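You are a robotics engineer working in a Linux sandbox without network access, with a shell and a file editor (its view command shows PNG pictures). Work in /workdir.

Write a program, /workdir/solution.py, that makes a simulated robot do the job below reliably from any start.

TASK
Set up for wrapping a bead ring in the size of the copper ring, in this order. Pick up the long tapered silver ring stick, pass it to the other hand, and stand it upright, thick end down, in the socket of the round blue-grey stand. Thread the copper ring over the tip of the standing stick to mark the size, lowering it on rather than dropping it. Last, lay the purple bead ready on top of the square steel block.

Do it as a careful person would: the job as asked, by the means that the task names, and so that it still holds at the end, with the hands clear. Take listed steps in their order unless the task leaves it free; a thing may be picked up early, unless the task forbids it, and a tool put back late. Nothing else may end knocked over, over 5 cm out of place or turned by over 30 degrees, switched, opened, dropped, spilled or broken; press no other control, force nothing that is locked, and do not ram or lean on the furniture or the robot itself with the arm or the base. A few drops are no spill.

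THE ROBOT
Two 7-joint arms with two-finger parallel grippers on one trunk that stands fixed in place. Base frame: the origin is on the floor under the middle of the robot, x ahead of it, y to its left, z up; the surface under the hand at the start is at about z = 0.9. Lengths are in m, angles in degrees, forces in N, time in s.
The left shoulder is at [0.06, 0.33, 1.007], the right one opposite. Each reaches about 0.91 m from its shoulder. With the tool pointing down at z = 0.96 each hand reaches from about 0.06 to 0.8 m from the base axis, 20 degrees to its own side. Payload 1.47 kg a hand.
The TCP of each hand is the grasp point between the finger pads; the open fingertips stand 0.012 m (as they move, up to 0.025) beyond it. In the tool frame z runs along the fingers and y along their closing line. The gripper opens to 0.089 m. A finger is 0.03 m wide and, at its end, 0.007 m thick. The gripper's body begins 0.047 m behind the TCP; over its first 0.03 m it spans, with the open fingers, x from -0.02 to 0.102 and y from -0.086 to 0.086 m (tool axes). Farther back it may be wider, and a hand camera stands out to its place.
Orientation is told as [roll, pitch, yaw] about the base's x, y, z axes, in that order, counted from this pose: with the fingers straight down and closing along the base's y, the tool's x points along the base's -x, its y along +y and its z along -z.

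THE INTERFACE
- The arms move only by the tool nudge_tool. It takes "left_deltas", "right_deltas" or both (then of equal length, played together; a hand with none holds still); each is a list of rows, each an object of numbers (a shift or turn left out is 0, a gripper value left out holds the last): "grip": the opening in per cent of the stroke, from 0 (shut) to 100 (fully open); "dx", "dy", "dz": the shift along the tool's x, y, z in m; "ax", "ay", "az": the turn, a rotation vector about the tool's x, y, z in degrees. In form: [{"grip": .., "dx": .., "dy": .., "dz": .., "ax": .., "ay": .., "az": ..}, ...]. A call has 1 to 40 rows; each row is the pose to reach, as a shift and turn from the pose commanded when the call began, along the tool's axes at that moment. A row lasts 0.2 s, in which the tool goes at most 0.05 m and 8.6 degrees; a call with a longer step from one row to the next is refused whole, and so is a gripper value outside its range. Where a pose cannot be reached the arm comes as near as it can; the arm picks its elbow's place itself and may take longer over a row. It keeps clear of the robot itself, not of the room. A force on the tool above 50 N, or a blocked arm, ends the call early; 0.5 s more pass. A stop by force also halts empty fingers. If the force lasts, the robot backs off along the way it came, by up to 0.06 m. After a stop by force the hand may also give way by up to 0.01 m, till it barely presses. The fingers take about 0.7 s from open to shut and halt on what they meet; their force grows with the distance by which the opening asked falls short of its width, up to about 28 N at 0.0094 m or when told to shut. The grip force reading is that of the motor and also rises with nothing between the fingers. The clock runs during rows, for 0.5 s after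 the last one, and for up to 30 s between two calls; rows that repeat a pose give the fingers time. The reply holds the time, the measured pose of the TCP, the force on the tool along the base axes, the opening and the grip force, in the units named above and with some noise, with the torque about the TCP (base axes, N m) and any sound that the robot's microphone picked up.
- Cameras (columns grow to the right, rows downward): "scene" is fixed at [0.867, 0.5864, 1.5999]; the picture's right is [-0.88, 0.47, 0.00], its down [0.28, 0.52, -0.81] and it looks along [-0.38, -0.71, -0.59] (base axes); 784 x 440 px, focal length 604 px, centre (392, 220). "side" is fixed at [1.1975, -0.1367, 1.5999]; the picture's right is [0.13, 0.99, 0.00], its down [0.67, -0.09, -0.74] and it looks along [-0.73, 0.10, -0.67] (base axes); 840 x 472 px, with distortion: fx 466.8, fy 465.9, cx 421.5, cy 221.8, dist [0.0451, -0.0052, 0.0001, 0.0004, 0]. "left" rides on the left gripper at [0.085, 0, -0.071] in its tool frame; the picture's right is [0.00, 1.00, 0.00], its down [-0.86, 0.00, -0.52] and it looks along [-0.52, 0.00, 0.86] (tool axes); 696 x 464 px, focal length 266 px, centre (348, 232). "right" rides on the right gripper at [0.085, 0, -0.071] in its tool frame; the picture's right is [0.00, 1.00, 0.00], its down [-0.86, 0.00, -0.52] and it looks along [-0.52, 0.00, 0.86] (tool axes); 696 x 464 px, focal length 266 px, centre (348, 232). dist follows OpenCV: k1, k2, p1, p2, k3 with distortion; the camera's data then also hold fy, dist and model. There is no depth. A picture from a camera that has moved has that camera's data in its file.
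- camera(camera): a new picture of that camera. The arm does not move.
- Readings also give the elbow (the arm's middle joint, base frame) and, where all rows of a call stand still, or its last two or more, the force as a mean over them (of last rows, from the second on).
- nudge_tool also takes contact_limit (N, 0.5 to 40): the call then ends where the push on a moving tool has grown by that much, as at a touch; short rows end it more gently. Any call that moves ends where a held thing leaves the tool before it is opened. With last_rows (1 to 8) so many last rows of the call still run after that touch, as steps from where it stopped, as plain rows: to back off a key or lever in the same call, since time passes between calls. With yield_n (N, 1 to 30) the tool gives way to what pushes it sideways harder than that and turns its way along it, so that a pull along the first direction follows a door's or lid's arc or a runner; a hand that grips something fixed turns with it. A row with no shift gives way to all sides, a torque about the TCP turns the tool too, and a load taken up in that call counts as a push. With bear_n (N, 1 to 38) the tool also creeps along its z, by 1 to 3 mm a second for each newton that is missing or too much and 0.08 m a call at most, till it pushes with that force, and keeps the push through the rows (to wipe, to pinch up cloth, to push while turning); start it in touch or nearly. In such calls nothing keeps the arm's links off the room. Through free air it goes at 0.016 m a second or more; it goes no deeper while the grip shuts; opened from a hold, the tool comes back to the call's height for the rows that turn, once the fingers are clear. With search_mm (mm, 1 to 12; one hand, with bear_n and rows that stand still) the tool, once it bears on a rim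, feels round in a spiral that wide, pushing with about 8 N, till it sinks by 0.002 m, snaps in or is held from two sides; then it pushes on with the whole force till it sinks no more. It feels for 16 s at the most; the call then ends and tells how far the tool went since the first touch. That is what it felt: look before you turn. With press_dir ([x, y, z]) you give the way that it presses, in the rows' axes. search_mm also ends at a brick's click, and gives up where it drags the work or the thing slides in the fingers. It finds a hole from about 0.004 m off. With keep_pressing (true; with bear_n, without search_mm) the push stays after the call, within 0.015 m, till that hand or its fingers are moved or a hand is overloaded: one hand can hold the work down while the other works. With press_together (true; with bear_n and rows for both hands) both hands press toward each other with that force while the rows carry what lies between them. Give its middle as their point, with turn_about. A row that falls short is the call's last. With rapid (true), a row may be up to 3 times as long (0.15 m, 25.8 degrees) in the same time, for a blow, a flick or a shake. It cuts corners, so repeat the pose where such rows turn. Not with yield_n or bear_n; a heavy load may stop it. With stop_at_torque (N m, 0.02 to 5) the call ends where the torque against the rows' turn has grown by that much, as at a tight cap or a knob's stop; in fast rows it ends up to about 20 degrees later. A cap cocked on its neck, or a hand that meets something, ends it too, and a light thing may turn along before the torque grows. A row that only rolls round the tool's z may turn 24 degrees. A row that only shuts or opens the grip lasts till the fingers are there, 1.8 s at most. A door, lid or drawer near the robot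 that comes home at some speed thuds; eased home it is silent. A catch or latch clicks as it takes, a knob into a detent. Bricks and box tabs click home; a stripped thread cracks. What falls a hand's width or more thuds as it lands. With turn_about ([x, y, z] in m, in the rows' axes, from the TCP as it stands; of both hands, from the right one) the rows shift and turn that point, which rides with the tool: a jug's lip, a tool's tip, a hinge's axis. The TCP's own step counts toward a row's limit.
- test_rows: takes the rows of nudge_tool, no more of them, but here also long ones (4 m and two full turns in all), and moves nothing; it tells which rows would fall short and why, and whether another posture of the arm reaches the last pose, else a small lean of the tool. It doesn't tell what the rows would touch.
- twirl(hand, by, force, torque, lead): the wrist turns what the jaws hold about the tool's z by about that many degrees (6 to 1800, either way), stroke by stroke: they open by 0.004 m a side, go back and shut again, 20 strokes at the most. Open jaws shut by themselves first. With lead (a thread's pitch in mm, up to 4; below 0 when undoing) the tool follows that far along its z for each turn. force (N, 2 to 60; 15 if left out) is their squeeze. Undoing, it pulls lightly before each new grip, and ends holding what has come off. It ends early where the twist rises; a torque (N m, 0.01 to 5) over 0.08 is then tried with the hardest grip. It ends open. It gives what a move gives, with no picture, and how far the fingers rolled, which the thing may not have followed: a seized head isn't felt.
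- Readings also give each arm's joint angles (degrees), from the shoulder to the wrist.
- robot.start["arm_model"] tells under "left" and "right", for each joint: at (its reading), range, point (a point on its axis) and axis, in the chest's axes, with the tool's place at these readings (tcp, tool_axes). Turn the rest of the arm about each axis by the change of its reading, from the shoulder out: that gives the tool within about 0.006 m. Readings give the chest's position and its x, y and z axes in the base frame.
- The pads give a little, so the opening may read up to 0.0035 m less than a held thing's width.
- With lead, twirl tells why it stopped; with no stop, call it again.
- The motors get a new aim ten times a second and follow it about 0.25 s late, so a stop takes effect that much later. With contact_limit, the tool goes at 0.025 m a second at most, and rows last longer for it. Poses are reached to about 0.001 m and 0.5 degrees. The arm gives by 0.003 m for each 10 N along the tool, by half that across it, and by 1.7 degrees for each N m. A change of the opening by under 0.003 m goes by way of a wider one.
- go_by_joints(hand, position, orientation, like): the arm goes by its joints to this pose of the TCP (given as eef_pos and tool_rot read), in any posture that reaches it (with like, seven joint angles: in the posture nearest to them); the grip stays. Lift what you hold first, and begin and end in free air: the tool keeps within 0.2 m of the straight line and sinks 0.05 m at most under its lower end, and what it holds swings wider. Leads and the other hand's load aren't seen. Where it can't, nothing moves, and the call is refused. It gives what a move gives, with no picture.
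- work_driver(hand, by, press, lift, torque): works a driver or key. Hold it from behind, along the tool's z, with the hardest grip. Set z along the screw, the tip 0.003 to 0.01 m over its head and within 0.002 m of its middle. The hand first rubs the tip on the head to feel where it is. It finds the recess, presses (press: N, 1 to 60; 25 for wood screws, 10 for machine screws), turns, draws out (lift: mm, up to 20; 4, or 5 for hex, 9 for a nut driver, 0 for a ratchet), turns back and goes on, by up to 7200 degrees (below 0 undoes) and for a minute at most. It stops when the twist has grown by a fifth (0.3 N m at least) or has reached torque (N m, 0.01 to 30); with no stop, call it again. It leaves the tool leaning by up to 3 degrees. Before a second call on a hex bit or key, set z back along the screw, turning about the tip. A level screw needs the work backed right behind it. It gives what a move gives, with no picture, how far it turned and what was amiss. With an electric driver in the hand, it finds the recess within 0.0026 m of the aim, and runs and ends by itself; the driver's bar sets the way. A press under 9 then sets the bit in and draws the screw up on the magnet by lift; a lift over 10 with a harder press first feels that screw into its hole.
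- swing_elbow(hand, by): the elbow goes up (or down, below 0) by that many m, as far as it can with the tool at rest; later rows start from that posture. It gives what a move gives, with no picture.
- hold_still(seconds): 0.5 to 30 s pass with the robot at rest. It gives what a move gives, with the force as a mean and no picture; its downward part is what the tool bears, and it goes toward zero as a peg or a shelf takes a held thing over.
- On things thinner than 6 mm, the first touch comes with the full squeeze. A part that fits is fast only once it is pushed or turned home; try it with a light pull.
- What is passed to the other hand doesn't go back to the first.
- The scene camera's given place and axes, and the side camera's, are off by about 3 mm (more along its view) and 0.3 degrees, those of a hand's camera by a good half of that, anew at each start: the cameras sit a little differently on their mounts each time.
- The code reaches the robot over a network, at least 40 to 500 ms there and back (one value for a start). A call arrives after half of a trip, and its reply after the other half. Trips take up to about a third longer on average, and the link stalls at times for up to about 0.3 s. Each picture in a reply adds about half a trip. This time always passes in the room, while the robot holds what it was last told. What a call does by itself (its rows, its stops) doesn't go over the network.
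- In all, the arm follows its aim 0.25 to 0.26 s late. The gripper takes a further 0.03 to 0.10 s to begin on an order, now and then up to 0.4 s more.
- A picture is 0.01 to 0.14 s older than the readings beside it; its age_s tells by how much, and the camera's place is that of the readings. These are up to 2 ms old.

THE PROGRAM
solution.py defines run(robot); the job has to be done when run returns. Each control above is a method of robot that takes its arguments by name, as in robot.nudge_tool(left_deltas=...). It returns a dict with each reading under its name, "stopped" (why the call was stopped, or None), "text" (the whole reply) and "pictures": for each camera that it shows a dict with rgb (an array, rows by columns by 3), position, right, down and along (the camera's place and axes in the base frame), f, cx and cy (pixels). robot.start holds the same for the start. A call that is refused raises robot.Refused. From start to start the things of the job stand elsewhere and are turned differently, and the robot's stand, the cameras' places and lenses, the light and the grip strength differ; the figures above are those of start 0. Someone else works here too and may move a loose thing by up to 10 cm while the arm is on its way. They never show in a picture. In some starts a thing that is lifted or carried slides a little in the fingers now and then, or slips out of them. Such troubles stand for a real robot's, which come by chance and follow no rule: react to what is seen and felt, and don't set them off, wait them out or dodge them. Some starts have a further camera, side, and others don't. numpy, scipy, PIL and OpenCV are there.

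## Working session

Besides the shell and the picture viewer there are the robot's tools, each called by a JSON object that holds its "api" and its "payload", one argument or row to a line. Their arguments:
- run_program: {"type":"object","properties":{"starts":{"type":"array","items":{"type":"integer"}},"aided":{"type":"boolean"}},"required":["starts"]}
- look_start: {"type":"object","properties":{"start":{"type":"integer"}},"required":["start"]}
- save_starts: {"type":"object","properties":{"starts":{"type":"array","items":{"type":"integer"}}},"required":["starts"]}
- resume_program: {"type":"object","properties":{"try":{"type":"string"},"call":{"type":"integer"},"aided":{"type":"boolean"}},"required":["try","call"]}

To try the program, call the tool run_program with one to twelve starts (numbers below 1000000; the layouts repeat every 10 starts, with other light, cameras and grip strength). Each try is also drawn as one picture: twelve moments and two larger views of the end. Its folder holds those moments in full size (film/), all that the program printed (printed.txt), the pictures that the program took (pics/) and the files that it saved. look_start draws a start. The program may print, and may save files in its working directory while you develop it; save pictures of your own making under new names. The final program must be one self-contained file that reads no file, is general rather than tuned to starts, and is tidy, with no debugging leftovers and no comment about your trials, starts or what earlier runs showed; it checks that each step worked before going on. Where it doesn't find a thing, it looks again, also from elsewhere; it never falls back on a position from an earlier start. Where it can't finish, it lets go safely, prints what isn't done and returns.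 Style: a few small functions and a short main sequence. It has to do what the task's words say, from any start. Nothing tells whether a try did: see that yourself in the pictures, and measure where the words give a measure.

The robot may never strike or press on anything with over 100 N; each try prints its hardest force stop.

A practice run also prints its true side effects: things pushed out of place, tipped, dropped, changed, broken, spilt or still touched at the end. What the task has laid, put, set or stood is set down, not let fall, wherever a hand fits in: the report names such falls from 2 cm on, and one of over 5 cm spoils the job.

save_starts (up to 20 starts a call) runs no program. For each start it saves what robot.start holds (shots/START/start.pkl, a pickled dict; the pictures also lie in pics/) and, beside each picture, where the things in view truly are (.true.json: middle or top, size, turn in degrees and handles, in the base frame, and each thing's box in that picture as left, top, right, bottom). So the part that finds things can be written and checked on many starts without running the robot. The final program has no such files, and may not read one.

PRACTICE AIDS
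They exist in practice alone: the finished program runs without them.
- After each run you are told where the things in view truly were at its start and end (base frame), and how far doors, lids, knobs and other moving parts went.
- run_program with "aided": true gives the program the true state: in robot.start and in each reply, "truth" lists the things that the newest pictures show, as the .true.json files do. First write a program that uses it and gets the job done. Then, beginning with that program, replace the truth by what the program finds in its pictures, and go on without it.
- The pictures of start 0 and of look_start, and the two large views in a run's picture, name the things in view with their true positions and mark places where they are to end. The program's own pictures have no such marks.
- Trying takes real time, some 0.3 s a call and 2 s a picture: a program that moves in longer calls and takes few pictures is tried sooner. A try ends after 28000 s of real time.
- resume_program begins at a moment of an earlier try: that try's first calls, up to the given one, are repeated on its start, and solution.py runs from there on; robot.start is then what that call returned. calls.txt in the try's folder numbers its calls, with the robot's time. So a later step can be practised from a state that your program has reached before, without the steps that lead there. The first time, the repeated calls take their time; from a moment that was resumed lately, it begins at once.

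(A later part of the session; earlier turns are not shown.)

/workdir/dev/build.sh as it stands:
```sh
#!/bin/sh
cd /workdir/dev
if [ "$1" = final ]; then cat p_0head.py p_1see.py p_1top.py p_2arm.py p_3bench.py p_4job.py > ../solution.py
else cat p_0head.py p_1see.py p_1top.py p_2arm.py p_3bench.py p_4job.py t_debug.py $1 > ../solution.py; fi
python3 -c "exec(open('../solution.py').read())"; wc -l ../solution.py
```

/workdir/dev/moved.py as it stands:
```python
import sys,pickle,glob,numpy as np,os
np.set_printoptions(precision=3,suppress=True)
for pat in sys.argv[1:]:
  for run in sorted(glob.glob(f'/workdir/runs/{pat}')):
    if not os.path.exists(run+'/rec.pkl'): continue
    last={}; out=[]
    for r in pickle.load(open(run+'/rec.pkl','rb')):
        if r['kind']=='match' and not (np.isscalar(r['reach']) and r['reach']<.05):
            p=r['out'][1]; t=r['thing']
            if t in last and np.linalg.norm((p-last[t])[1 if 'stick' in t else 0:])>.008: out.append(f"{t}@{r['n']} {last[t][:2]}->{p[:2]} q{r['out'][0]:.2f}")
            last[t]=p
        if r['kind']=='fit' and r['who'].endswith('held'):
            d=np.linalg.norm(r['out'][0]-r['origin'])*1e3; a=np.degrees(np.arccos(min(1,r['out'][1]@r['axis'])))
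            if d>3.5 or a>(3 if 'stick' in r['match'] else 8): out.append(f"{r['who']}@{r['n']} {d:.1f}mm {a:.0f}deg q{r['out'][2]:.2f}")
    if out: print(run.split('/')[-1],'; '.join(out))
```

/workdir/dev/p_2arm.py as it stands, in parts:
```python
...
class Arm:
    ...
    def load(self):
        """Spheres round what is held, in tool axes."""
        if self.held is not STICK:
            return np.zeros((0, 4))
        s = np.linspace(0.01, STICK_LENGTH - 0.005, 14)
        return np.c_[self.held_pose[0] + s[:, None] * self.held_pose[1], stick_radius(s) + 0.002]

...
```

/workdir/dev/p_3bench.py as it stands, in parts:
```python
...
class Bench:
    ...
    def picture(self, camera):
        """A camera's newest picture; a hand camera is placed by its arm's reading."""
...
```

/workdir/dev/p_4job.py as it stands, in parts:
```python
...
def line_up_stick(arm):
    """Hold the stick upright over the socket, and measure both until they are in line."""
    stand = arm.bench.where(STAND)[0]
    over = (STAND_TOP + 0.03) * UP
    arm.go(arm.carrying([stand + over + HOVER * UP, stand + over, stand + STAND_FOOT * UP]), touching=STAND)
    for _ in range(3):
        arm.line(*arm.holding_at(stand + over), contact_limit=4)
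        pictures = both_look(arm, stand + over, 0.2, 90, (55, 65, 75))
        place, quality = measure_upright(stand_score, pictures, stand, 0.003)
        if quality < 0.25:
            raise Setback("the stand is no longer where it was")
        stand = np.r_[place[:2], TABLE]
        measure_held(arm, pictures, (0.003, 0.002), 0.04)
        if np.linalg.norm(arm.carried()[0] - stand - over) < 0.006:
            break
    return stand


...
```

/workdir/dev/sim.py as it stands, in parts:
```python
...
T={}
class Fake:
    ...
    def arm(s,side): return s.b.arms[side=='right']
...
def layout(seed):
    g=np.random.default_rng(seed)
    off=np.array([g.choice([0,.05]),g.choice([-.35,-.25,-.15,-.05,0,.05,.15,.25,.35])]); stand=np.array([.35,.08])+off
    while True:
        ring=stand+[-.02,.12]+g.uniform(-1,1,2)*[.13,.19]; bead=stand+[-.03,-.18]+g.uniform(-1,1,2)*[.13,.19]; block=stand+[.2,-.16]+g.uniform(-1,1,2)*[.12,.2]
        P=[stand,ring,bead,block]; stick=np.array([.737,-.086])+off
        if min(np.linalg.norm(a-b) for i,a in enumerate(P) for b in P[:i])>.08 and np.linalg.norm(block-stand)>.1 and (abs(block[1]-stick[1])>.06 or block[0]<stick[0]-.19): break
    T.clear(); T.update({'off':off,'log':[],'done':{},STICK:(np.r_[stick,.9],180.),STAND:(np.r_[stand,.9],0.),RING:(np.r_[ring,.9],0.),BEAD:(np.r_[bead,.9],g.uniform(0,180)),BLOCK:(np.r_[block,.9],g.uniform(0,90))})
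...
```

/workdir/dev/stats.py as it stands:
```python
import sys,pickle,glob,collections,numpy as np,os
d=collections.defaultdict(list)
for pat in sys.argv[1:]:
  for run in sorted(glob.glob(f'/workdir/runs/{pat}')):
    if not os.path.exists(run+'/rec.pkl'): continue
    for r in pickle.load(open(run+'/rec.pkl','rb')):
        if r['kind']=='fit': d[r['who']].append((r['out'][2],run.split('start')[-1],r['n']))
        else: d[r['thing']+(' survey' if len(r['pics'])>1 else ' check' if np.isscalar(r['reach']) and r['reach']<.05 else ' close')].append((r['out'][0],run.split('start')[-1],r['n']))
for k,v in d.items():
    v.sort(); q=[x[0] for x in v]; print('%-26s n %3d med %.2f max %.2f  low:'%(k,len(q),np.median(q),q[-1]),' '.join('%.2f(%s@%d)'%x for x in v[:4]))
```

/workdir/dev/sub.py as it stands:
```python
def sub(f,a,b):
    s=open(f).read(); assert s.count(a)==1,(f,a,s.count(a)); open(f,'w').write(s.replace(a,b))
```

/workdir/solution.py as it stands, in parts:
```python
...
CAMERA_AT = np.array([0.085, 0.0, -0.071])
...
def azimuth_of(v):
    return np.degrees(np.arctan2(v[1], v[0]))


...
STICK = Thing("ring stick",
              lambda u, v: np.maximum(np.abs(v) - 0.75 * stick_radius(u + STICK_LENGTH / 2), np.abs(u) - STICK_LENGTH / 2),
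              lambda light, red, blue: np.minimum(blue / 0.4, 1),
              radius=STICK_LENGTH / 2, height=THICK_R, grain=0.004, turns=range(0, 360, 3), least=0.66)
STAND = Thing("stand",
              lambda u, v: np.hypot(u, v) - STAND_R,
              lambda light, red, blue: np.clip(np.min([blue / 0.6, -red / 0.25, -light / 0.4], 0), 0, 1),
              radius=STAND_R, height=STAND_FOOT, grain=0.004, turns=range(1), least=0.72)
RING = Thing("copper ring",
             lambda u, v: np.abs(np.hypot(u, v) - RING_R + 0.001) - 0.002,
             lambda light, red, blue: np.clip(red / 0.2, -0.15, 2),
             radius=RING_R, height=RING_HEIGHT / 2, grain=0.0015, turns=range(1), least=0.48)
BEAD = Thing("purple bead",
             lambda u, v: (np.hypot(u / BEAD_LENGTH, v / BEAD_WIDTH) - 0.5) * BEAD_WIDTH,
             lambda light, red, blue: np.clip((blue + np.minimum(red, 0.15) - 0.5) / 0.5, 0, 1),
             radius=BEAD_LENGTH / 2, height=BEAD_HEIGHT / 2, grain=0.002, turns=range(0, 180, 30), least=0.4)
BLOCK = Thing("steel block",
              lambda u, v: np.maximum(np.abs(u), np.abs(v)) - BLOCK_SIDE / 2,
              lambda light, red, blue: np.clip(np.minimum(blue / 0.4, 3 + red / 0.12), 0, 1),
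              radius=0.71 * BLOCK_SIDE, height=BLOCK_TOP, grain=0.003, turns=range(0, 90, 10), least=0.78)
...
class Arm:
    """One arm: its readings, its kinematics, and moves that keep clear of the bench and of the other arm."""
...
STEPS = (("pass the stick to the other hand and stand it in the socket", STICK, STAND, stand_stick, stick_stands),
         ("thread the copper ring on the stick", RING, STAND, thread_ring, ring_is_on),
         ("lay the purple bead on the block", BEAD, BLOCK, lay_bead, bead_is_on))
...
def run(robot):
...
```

View /workdir/dev/a.png

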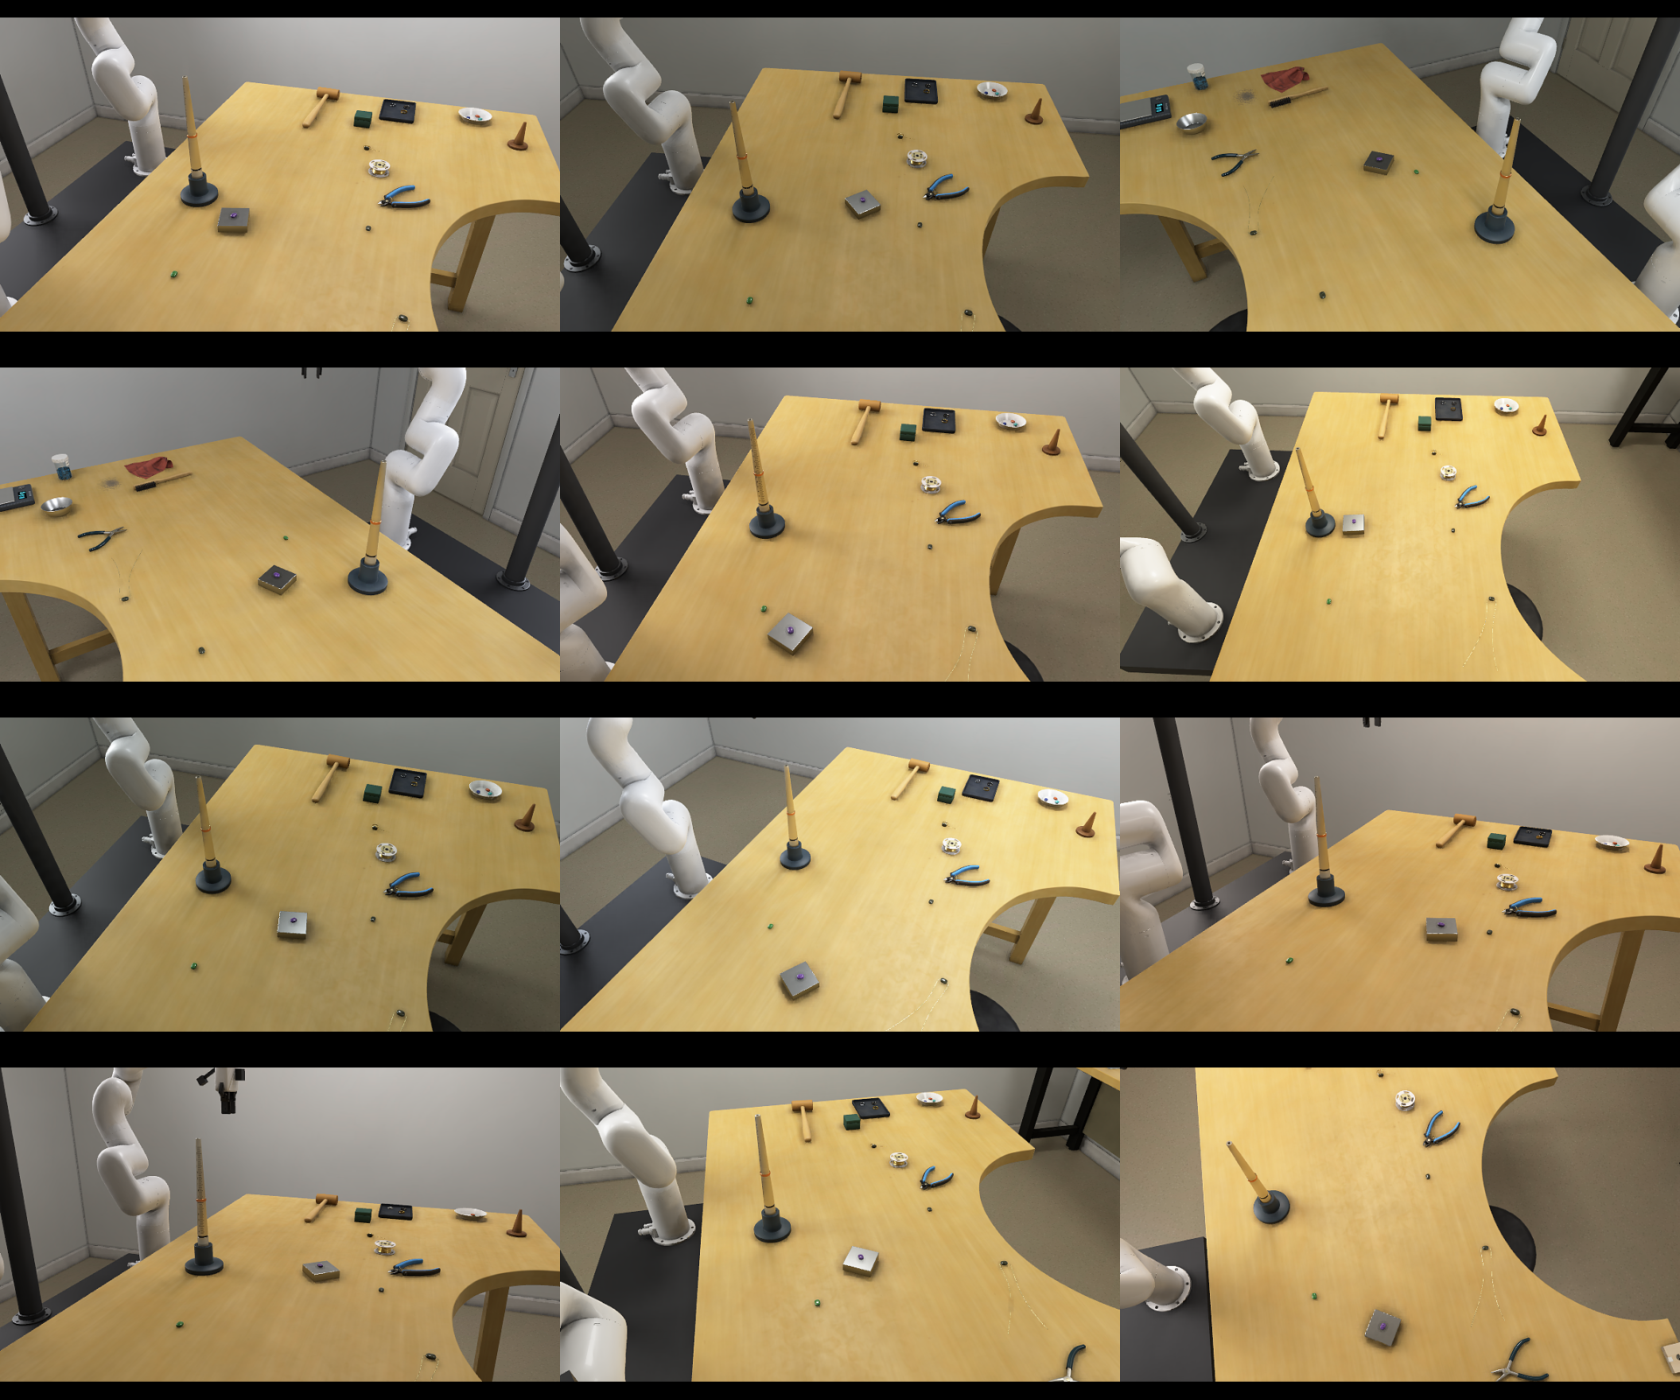

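```bash
cd /workdir/dev; cp ../solution.py old/final_027.py; cat > simw.py <<'E'
import sys
argv=sys.argv; __name__='x'
exec(open('sim.py').read())
apart=int(argv[1]); STEPS=STEPS[:1]
_bl=both_look
def both_look(arm,point,distance,_,slants):
    t=time.process_time(); seen=[]
    _look=Arm.look
    def look(a): seen.append(azimuth_of(a.R[:,2])); return _look(a)
    Arm.look=look
    try: return _bl(arm,point,distance,apart,slants)
    finally:
        Arm.look=_look; T['log'].append('%s by %s %.1fs'%(arm.side[0],round((seen[0]-seen[1]+180)%360-180) if len(seen)>1 else None,time.process_time()-t))
for seed,off in enumerate([(0,0)]*7+[(.05,-.15)]*2+[(.05,.35)]*2+[(.05,-.05)]*2+[(0,-.15),(0,.15),(0,-.05),(0,-.25),(0,.25)]):
    layout(seed); d=np.r_[np.array(off)-T['off'],0]
    for k in (STICK,STAND,RING,BEAD,BLOCK): T[k]=(T[k][0]+d,T[k][1])
    T['off']=np.array(off); o=io.StringIO()
    with contextlib.redirect_stdout(o): run(Fake())
    print(apart,off,'FAIL' if 'Not done' in o.getvalue() else 'ok',T['log'],flush=True)
E
(timeout 560 python3 simw.py 90 > s1.txt 2>&1 &) ; timeout 560 python3 simw.py 120; sleep 10; cat s1.txt
```

```text
120 (0, 0) ok ['l by 120 0.7s']
120 (0, 0) ok ['l by 120 0.7s']
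120 (0, 0) ok ['l by -120 0.9s']
120 (0, 0) ok ['l by 120 0.7s']
120 (0, 0) ok ['l by 120 0.7s']
120 (0, 0) ok ['l by 120 5.0s']
120 (0, 0) ok ['l by 120 0.7s']
120 (0.05, -0.15) ok ['l by 120 0.7s']
120 (0.05, -0.15) ok ['l by 120 0.7s']
120 (0.05, 0.35) ok ['r by -120 0.8s']
120 (0.05, 0.35) ok ['r by -120 0.7s']
120 (0.05, -0.05) ok ['l by 120 1.7s']
120 (0.05, -0.05) ok ['l by 120 0.7s']
120 (0, -0.15) ok ['l by 120 0.5s']
120 (0, 0.15) ok ['r by -120 0.6s']
120 (0, -0.05) ok ['l by -120 0.7s']
120 (0, -0.25) ok ['l by 120 0.8s']
120 (0, 0.25) ok ['r by -120 0.7s']
90 (0, 0) ok ['l by 90 0.8s']
90 (0, 0) ok ['l by 90 0.7s']
90 (0, 0) ok ['l by 90 4.4s']
90 (0, 0) ok ['l by 90 0.7s']
90 (0, 0) ok ['l by 90 25.1s']
90 (0, 0) ok ['l by 90 0.6s']
90 (0, 0) ok ['l by 90 3.9s']
90 (0.05, -0.15) ok ['l by 90 2.9s']
90 (0.05, -0.15) ok ['l by 90 0.6s']
90 (0.05, 0.35) ok ['r by -90 0.6s']
90 (0.05, 0.35) ok ['r by -90 0.5s']
90 (0.05, -0.05) ok ['l by 90 1.4s']
90 (0.05, -0.05) ok ['l by 90 2.4s']
90 (0, -0.15) ok ['l by 105 0.5s']
90 (0, 0.15) ok ['r by -90 0.6s']
90 (0, -0.05) ok ['l by 90 0.4s']
90 (0, -0.25) ok ['l by -90 0.5s']
```

```bash
cd /workdir/dev; python3 - <<'E'
from sub import sub
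sub('p_4job.py','both_look(arm, stand + over, 0.2, 90, (55, 65, 75))','both_look(arm, stand + over, 0.2, 120, (55, 65, 75))')
E
./build.sh; pkill -f simw.py; awk 'length>135' p_*.py
```

```text
1136 ../solution.py
            options = [(R, places, cost) for R, places, cost in options if np.linalg.norm(places[0] + R @ CAMERA_AT - picture.eye) > 0.07]
```

{"api": "run_program", "payload": {
  "starts": [130120,231231,332342,433453,534564,635675,736786,837897,938908,139019]
}}

```text
start 130120: the program ran to its end; ended at 296 s after 120 calls; force stops 0; side effects: none; picture: runs/028_start130120/film.png
truly, at the start (base frame, m): ring stick middle [0.737, -0.086, 0.91], turned 90.0 degrees; ring stick stand socket top [0.35, 0.08, 0.912], turned -90.0 degrees; copper ring middle [0.362, 0.162, 0.903], turned -112.0 degrees; amethyst bead middle [0.206, -0.213, 0.903], turned -151.0 degrees; steel bench block top [0.586, -0.002, 0.919], turned 5.0 degrees; jade bead middle [0.42, -0.17, 0.903], turned -90.0 degrees; ring stick stand middle [0.35, 0.08, 0.93], turned -90.0 degrees; steel bench block middle [0.586, -0.002, 0.909], turned 13.0 degrees
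truly, at the end (base frame, m): ring stick middle [0.352, 0.08, 1.057], turned -80.0 degrees; ring stick stand socket top [0.351, 0.08, 0.912], turned -89.0 degrees; copper ring middle [0.352, 0.08, 1.068], turned -97.0 degrees; amethyst bead middle [0.587, -0.001, 0.922], turned -166.0 degrees; steel bench block top [0.586, -0.002, 0.919], turned 5.0 degrees
truly, parts that move: green ring box lid turns from 0 (shut) to 95 (open) degrees: -0 at the start, -0 to -0 on the way, -0 at the end; wire nippers handle turns from 20 (shut) to 0 (open) degrees: 20 at the start, 20 to 20 on the way, 20 at the end; chain-nose pliers handle turns from 34 (shut) to 0 (open) degrees: 34 at the start, 34 to 34 on the way, 34 at the end
ok

start 231231: the program ran to its end; ended at 293 s after 120 calls; force stops 0; side effects: none; picture: runs/028_start231231/film.png
truly, at the start (base frame, m): ring stick middle [0.787, -0.236, 0.91], turned 90.0 degrees; ring stick stand socket top [0.4, -0.07, 0.912], turned -90.0 degrees; copper ring middle [0.454, 0.058, 0.903], turned 124.0 degrees; amethyst bead middle [0.417, -0.375, 0.903], turned -11.0 degrees; steel bench block top [0.711, -0.11, 0.919], turned -77.0 degrees; ring stick stand middle [0.4, -0.07, 0.93], turned -90.0 degrees; jade bead middle [0.47, -0.32, 0.903], turned -90.0 degrees; steel bench block middle [0.711, -0.11, 0.909], turned -69.0 degrees
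truly, at the end (base frame, m): ring stick middle [0.402, -0.07, 1.057], turned -83.0 degrees; ring stick stand socket top [0.401, -0.071, 0.912], turned -90.0 degrees; copper ring middle [0.401, -0.07, 1.068], turned -101.0 degrees; amethyst bead middle [0.71, -0.111, 0.922], turned -142.0 degrees; steel bench block top [0.711, -0.11, 0.919], turned -77.0 degrees
truly, parts that move: green ring box lid turns from 0 (shut) to 95 (open) degrees: -0 at the start, -0 to -0 on the way, -0 at the end; wire nippers handle turns from 20 (shut) to 0 (open) degrees: 20 at the start, 20 to 20 on the way, 20 at the end; chain-nose pliers handle turns from 34 (shut) to 0 (open) degrees: 34 at the start, 34 to 34 on the way, 34 at the end
ok

start 332342: the program ran to its end; ended at 321 s after 124 calls; force stops 0; side effects: none; picture: runs/028_start332342/film.png
truly, at the start (base frame, m): ring stick middle [0.737, -0.086, 0.91], turned 90.0 degrees; ring stick stand socket top [0.35, 0.08, 0.912], turned -90.0 degrees; copper ring middle [0.289, 0.252, 0.903], turned 166.0 degrees; amethyst bead middle [0.272, -0.245, 0.903], turned 156.0 degrees; steel bench block top [0.534, -0.078, 0.919], turned -40.0 degrees; ring stick stand middle [0.35, 0.08, 0.93], turned -90.0 degrees; jade bead middle [0.42, -0.17, 0.903], turned -90.0 degrees; steel bench block middle [0.534, -0.078, 0.909], turned -32.0 degrees
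truly, at the end (base frame, m): ring stick middle [0.352, 0.08, 1.057], turned -82.0 degrees; ring stick stand socket top [0.352, 0.08, 0.912], turned -90.0 degrees; copper ring middle [0.352, 0.08, 1.068], turned -115.0 degrees; amethyst bead middle [0.534, -0.081, 0.922], turned 171.0 degrees; steel bench block top [0.534, -0.078, 0.919], turned -40.0 degrees
truly, parts that move: green ring box lid turns from 0 (shut) to 95 (open) degrees: -0 at the start, -0 to -0 on the way, -0 at the end; wire nippers handle turns from 20 (shut) to 0 (open) degrees: 20 at the start, 20 to 20 on the way, 20 at the end; chain-nose pliers handle turns from 34 (shut) to 0 (open) degrees: 34 at the start, 34 to 34 on the way, 34 at the end
ok

start 433453: the program ran to its end; ended at 308 s after 122 calls; force stops 0; side effects: none; picture: runs/028_start433453/film.png
truly, at the start (base frame, m): ring stick middle [0.787, 0.264, 0.91], turned 90.0 degrees; ring stick stand socket top [0.4, 0.43, 0.912], turned -90.0 degrees; copper ring middle [0.477, 0.375, 0.903], turned 62.0 degrees; amethyst bead middle [0.439, 0.223, 0.903], turned 49.0 degrees; steel bench block top [0.612, 0.072, 0.919], turned -132.0 degrees; ring stick stand middle [0.4, 0.43, 0.93], turned -90.0 degrees; jade bead middle [0.47, 0.18, 0.903], turned -90.0 degrees; steel bench block middle [0.612, 0.072, 0.909], turned -124.0 degrees
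truly, at the end (base frame, m): ring stick middle [0.399, 0.428, 1.057], turned -143.0 degrees; ring stick stand socket top [0.399, 0.428, 0.912], turned -90.0 degrees; copper ring middle [0.399, 0.428, 1.068], turned -161.0 degrees; amethyst bead middle [0.613, 0.074, 0.922], turned 64.0 degrees; steel bench block top [0.612, 0.072, 0.919], turned -132.0 degrees; ring stick stand middle [0.399, 0.428, 0.93], turned -90.0 degrees
truly, parts that move: chain-nose pliers handle turns from 34 (shut) to 0 (open) degrees: 34 at the start, 34 to 34 on the way, 34 at the end; wire nippers handle turns from 20 (shut) to 0 (open) degrees: 20 at the start, 20 to 20 on the way, 20 at the end
ok

start 534564: the program ran to its end; ended at 289 s after 116 calls; force stops 0; side effects: none; picture: runs/028_start534564/film.png
truly, at the start (base frame, m): ring stick middle [0.787, -0.136, 0.91], turned 90.0 degrees; ring stick stand socket top [0.4, 0.03, 0.912], turned -90.0 degrees; copper ring middle [0.29, 0.192, 0.903], turned 49.0 degrees; amethyst bead middle [0.486, 0.036, 0.903], turned -116.0 degrees; steel bench block top [0.52, -0.04, 0.919], turned 98.0 degrees; jade bead middle [0.47, -0.22, 0.903], turned -90.0 degrees; ring stick stand middle [0.4, 0.03, 0.93], turned -90.0 degrees; steel bench block middle [0.52, -0.04, 0.909], turned 106.0 degrees
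truly, at the end (base frame, m): ring stick middle [0.401, 0.03, 1.057], turned -53.0 degrees; ring stick stand socket top [0.401, 0.031, 0.912], turned -90.0 degrees; copper ring middle [0.401, 0.03, 1.067], turned -132.0 degrees; amethyst bead middle [0.52, -0.041, 0.922], turned -127.0 degrees; steel bench block top [0.52, -0.04, 0.919], turned 98.0 degrees
truly, parts that move: green ring box lid turns from 0 (shut) to 95 (open) degrees: -0 at the start, -0 to -0 on the way, -0 at the end; wire nippers handle turns from 20 (shut) to 0 (open) degrees: 20 at the start, 20 to 20 on the way, 20 at the end; chain-nose pliers handle turns from 34 (shut) to 0 (open) degrees: 34 at the start, 34 to 34 on the way, 34 at the end
ok

start 635675: the program ran to its end; ended at 298 s after 119 calls; force stops 0; side effects: none; picture: runs/028_start635675/film.png
truly, at the start (base frame, m): ring stick middle [0.737, -0.086, 0.91], turned 90.0 degrees; ring stick stand socket top [0.35, 0.08, 0.912], turned -90.0 degrees; copper ring middle [0.305, 0.24, 0.903], turned -123.0 degrees; amethyst bead middle [0.202, -0.151, 0.903], turned -113.0 degrees; steel bench block top [0.619, 0.124, 0.919], turned 119.0 degrees; ring stick stand middle [0.35, 0.08, 0.93], turned -90.0 degrees; jade bead middle [0.42, -0.17, 0.903], turned -90.0 degrees; steel bench block middle [0.619, 0.124, 0.909], turned 127.0 degrees
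truly, at the end (base frame, m): ring stick middle [0.352, 0.078, 1.057], turned -82.0 degrees; ring stick stand socket top [0.352, 0.078, 0.912], turned -90.0 degrees; copper ring middle [0.352, 0.078, 1.067], turned -31.0 degrees; amethyst bead middle [0.618, 0.125, 0.922], turned -52.0 degrees; steel bench block top [0.619, 0.124, 0.919], turned 119.0 degrees
truly, parts that move: green ring box lid turns from 0 (shut) to 95 (open) degrees: -0 at the start, -0 to -0 on the way, -0 at the end; wire nippers handle turns from 20 (shut) to 0 (open) degrees: 20 at the start, 20 to 20 on the way, 20 at the end; chain-nose pliers handle turns from 34 (shut) to 0 (open) degrees: 34 at the start, 34 to 34 on the way, 34 at the end
ok

start 736786: the program ran to its end; ended at 307 s after 124 calls; force stops 0; side effects: none; picture: runs/028_start736786/film.png
truly, at the start (base frame, m): ring stick middle [0.737, -0.086, 0.91], turned 90.0 degrees; ring stick stand socket top [0.35, 0.08, 0.912], turned -90.0 degrees; copper ring middle [0.4, 0.234, 0.903], turned -14.0 degrees; amethyst bead middle [0.263, 0.05, 0.903], turned 36.0 degrees; steel bench block top [0.496, -0.239, 0.919], turned -51.0 degrees; ring stick stand middle [0.35, 0.08, 0.93], turned -90.0 degrees; jade bead middle [0.42, -0.17, 0.903], turned -90.0 degrees; steel bench block middle [0.496, -0.239, 0.909], turned -43.0 degrees
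truly, at the end (base frame, m): ring stick middle [0.352, 0.078, 1.057], turned -98.0 degrees; ring stick stand socket top [0.352, 0.078, 0.912], turned -90.0 degrees; copper ring middle [0.352, 0.078, 1.068], turned 99.0 degrees; amethyst bead middle [0.495, -0.238, 0.922], turned -38.0 degrees; steel bench block top [0.496, -0.239, 0.919], turned -51.0 degrees
truly, parts that move: green ring box lid turns from 0 (shut) to 95 (open) degrees: -0 at the start, -0 to -0 on the way, -0 at the end; wire nippers handle turns from 20 (shut) to 0 (open) degrees: 20 at the start, 20 to 20 on the way, 20 at the end; chain-nose pliers handle turns from 34 (shut) to 0 (open) degrees: 34 at the start, 34 to 34 on the way, 34 at the end
ok

start 837897: the program ran to its end; ended at 294 s after 116 calls; force stops 0; side effects: none; picture: runs/028_start837897/film.png
truly, at the start (base frame, m): ring stick middle [0.787, -0.236, 0.91], turned 90.0 degrees; ring stick stand socket top [0.4, -0.07, 0.912], turned -90.0 degrees; copper ring middle [0.259, -0.099, 0.903], turned 152.0 degrees; amethyst bead middle [0.369, -0.165, 0.903], turned 146.0 degrees; steel bench block top [0.581, -0.174, 0.919], turned -163.0 degrees; ring stick stand middle [0.4, -0.07, 0.93], turned -90.0 degrees; jade bead middle [0.47, -0.32, 0.903], turned -90.0 degrees; steel bench block middle [0.581, -0.174, 0.909], turned -155.0 degrees
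truly, at the end (base frame, m): ring stick middle [0.402, -0.07, 1.057], turned -67.0 degrees; ring stick stand socket top [0.402, -0.07, 0.912], turned -90.0 degrees; copper ring middle [0.402, -0.07, 1.066], turned 106.0 degrees; amethyst bead middle [0.582, -0.175, 0.922], turned 127.0 degrees; steel bench block top [0.581, -0.174, 0.919], turned -163.0 degrees
truly, parts that move: green ring box lid turns from 0 (shut) to 95 (open) degrees: -0 at the start, -0 to -0 on the way, -0 at the end; wire nippers handle turns from 20 (shut) to 0 (open) degrees: 20 at the start, 20 to 20 on the way, 20 at the end; chain-nose pliers handle turns from 34 (shut) to 0 (open) degrees: 34 at the start, 34 to 34 on the way, 34 at the end
ok

start 938908: the program ran to its end; ended at 311 s after 123 calls; force stops 0; side effects: none; picture: runs/028_start938908/film.png
truly, at the start (base frame, m): ring stick middle [0.737, -0.086, 0.91], turned 90.0 degrees; ring stick stand socket top [0.35, 0.08, 0.912], turned -90.0 degrees; copper ring middle [0.378, 0.192, 0.903], turned 155.0 degrees; amethyst bead middle [0.212, -0.161, 0.903], turned 116.0 degrees; steel bench block top [0.493, -0.223, 0.919], turned -33.0 degrees; ring stick stand middle [0.35, 0.08, 0.93], turned -90.0 degrees; jade bead middle [0.42, -0.17, 0.903], turned -90.0 degrees; steel bench block middle [0.493, -0.223, 0.909], turned -25.0 degrees; stone bead middle [0.757, 0.078, 0.903], turned -94.0 degrees
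truly, at the end (base frame, m): ring stick middle [0.351, 0.079, 1.057], turned -82.0 degrees; ring stick stand socket top [0.351, 0.08, 0.912], turned -90.0 degrees; copper ring middle [0.351, 0.08, 1.066], turned -105.0 degrees; amethyst bead middle [0.493, -0.221, 0.922], turned 101.0 degrees; steel bench block top [0.493, -0.223, 0.919], turned -33.0 degrees
truly, parts that move: green ring box lid turns from 0 (shut) to 95 (open) degrees: -0 at the start, -0 to -0 on the way, -0 at the end; wire nippers handle turns from 20 (shut) to 0 (open) degrees: 20 at the start, 20 to 20 on the way, 20 at the end; chain-nose pliers handle turns from 34 (shut) to 0 (open) degrees: 34 at the start, 34 to 34 on the way, 34 at the end
ok

start 139019: the program ran to its end; ended at 337 s after 131 calls; force stops 0; side effects: none; picture: runs/028_start139019/film.png
truly, at the start (base frame, m): ring stick middle [0.787, -0.236, 0.91], turned 90.0 degrees; ring stick stand socket top [0.4, -0.07, 0.912], turned -90.0 degrees; copper ring middle [0.41, 0.218, 0.903], turned -128.0 degrees; amethyst bead middle [0.442, -0.434, 0.903], turned -145.0 degrees; steel bench block top [0.504, -0.067, 0.919], turned -2.0 degrees; ring stick stand middle [0.4, -0.07, 0.93], turned -90.0 degrees; steel bench block middle [0.504, -0.067, 0.909], turned 6.0 degrees; jade bead middle [0.47, -0.32, 0.903], turned -90.0 degrees
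truly, at the end (base frame, m): ring stick middle [0.401, -0.071, 1.057], turned -81.0 degrees; ring stick stand socket top [0.401, -0.07, 0.912], turned -89.0 degrees; copper ring middle [0.401, -0.071, 1.071], turned 9.0 degrees; amethyst bead middle [0.506, -0.068, 0.922], turned -95.0 degrees; steel bench block top [0.504, -0.067, 0.919], turned -2.0 degrees
truly, parts that move: green ring box lid turns from 0 (shut) to 95 (open) degrees: -0 at the start, -0 to -0 on the way, -0 at the end; wire nippers handle turns from 20 (shut) to 0 (open) degrees: 20 at the start, 20 to 20 on the way, 20 at the end; chain-nose pliers handle turns from 34 (shut) to 0 (open) degrees: 34 at the start, 34 to 34 on the way, 34 at the end
ok
```

```bash
cd /workdir/dev; python3 stats.py '028_*' | grep -E "line_up|thread|ring_is"; python3 moved.py '028_*'; grep -c REFUSED ../runs/028_*/log.txt | tr '\n' ' '; echo; grep "out of reach" ../runs/028_*/log.txt | cut -c1-60,200-300; ./lg '028_start139019' 92 112 | cut -c1-200; python3 - <<'E'
import pickle,cv2,numpy as np,glob
t=[]
for run in ('028_start139019','028_start938908','028_start534564'):
    r=[x for x in pickle.load(open(f'../runs/{run}/rec.pkl','rb')) if x.get('who')=='ring_is_on'][-1]
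    im=pickle.load(open(f'../runs/{run}/'+r['pics'][0],'rb'))[0]['rgb']
    t.append(cv2.resize(im[130:330,298:398],(400,800),interpolation=cv2.INTER_CUBIC))
cv2.imwrite('a.png',np.hstack(t)[...,::-1])
E
```

```text
line_up_stick.upright      n  10 med 0.41 max 0.43  low: 0.33(938908@60) 0.36(433453@56) 0.40(139019@55) 0.40(332342@60)
line_up_stick.held         n  10 med 1.10 max 1.31  low: 0.93(139019@55) 1.00(938908@60) 1.07(736786@58) 1.08(231231@55)
thread_ring.upright        n  10 med 1.02 max 1.12  low: 0.91(938908@91) 0.95(837897@84) 0.97(231231@86) 1.01(139019@85)
thread_ring.held           n  10 med 0.56 max 0.70  low: 0.48(938908@91) 0.48(433453@90) 0.52(837897@84) 0.54(139019@85)
ring_is_on                 n  10 med 0.47 max 0.58  low: 0.31(433453@99) 0.39(938908@100) 0.40(736786@98) 0.45(837897@93)
028_start332342 pass_stick.held@39 6.8mm 1deg q1.50
028_start433453 pass_stick.held@39 7.3mm 2deg q1.31
028_start736786 pass_stick.held@37 8.9mm 2deg q1.37
028_start938908 pass_stick.held@39 4.3mm 1deg q1.23
../runs/028_start130120/log.txt:0 ../runs/028_start139019/log.txt:4 ../runs/028_start231231/log.txt:0 ../runs/028_start332342/log.txt:2 ../runs/028_start433453/log.txt:1 ../runs/028_start534564/log.txt:0 ../runs/028_start635675/log.txt:0 ../runs/028_start736786/log.txt:1 ../runs/028_start837897/log.txt:0 ../runs/028_start938908/log.txt:1 
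../runs/028_start231231/log.txt:  115 nudge r t284.2 [0.7089ar as the arm can: row 4 (row 4: the arm is stretched; short']
 92 nudge l t257.7 [0.406, -0.0131, 1.1457] [-0.1, -44.4, -95.1] F [-0.32, -0.21, 0.0] w 0.0406
FIT ring_is_on ring_score q 0.45 origin [ 0.4015 -0.0714 1.0702] d [ 1.6 -1. 4. ] axis [ 0.005 -0.001 1. ] was [0. 0. 1.] mid
 97 nudge r t269.6 [0.1992, -0.6203, 1.2493] [0.1, -0.2, 60.3] F [0.06, 0.08, -0.1] w 0.032
MATCH purple bead q 0.79 [ 0.4425 -0.4335 0.9 ] 37.5 1
 102 nudge r t280.1 [0.4414, -0.433, 0.9329] [-0.2, -0.9, 37.6] F [0.07, 0.02, 0.01] w 0.032
 103 nudge r t282.5 [0.4423, -0.4343, 0.9253] [-0.2, -0.8, 37.6] F [0.2, 0.2, -0.3] w 0.032 stopped in row 8 (right hand): TOUCH
 104 nudge r t284.1 [0.4424, -0.4343, 0.9257] [-0.2, -0.9, 37.6] F [-0.03, 0.04, 0.87] w 0.0116
 105 nudge r t286.1 [0.4414, -0.4325, 0.9829] [-0.2, -0.9, 37.6] F [-0.19, 0.15, 0.23] w 0.0116
MATCH steel block q 0.90 [ 0.5042 -0.0675 0.9 ] 5.0 1
```

View /workdir/dev/a.png

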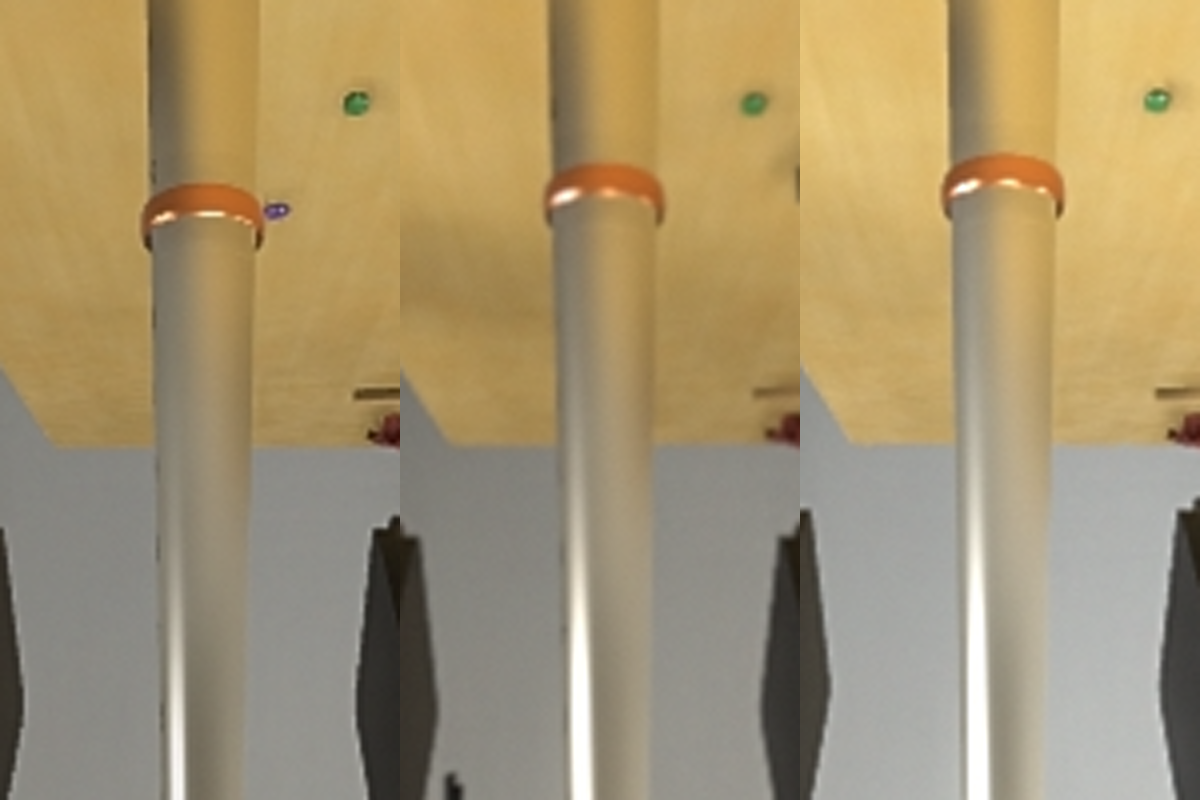

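```bash
cd /workdir/dev; grep -A1 REFUSED ../runs/028_start139019/log.txt | cut -c1-190; python3 - <<'E'
from sub import sub
sub('p_3bench.py','''            options = [(R, places, cost) for R, places, cost in options if np.linalg.norm(places[0] + R @ CAMERA_AT - picture.eye) > 0.07]
''','''            options = [(R, places, cost) for R, places, cost in options
                       if np.linalg.norm(places[0] + R @ CAMERA_AT - picture.eye) > 0.07]
''')
E
./build.sh final; diff old/final_027.py ../solution.py; grep -nE "open\(|pickle|truth|_S\[" ../solution.py; tail -12 ../solution.py; md5sum ../solution.py
```

```text
  REFUSED go_by_joints {'hand': 'left', 'position': [0.4, -0.066, 1.138], 'orientation': [-0.0, -60.013, -74.64], 'like': [46.42, -1.253, -20.485, 109.88, -114.515, -45.308, -87.114]} it fou
  47 go_by l t122.5 [0.5011, 0.0, 1.1199] [0.3, -64.4, -53.4] F [-0.2, -0.3, -2.6] w 0.0247 q [  39   -3  -22  120  -96  -32 -102]  
--
  REFUSED go_by_joints {'hand': 'right', 'position': [0.711, -0.116, 1.134], 'orientation': [66.51, -12.234, -56.036], 'like': [28.244, 20.334, -29.967, 89.993, -95.122, -30.492, -9.04]} it 
  107 go_by r t292.5 [0.752, -0.2709, 1.1768] [65.5, 38.6, -105.3] F [0.2, -0.1, -0.6] w 0.0116 q [ 18  11 -22 100 -71  -6  25]  
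  REFUSED go_by_joints {'hand': 'right', 'position': [0.711, -0.116, 1.134], 'orientation': [66.51, -12.234, -56.036], 'like': [28.244, 20.334, -29.967, 89.993, -95.122, -30.492, -9.04]} it 
  108 go_by r t294.1 [0.7424, -0.1885, 1.166] [71.2, 12.9, -79.6] F [0.1, -0.8, -0.3] w 0.0116 q [ 20  16 -22  95 -84 -18   8]  
--
  REFUSED go_by_joints {'hand': 'right', 'position': [0.504, -0.073, 0.984], 'orientation': [0.0, -12.9, 82.618], 'like': [47.216, 38.25, -42.401, 69.789, -142.232, -77.889, -77.609]} it fou
  110 go_by r t297.6 [0.607, -0.044, 1.0421] [26.0, -38.6, 15.6] F [0.2, -0.5, 0.4] w 0.011 q [  36   28  -32   80 -121  -53  -43]  
1072 ../solution.py
680c680,681
<             options = [(R, places, cost) for R, places, cost in options if np.linalg.norm(places[0] + R @ CAMERA_AT - picture.eye) > 0.07]
---
>             options = [(R, places, cost) for R, places, cost in options
>                        if np.linalg.norm(places[0] + R @ CAMERA_AT - picture.eye) > 0.07]
915c916
<         pictures = both_look(arm, stand + over, 0.2, 90, (55, 65, 75))
---
>         pictures = both_look(arm, stand + over, 0.2, 120, (55, 65, 75))
                arm.park()


def run(robot):
    bench = Bench(robot)
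    with suppress(Setback, robot.Refused):
        bench.survey([STICK, STAND, RING, BEAD, BLOCK])
    for done, (_, *step) in enumerate(STEPS):
        if not carry_out(bench, *step):
            print("Not done:", "; ".join(name for name, *_ in STEPS[done:]))
            break
    clear_hands(bench)
31dc99167daaf6b74a0d5ebabbf1baba  ../solution.py
```

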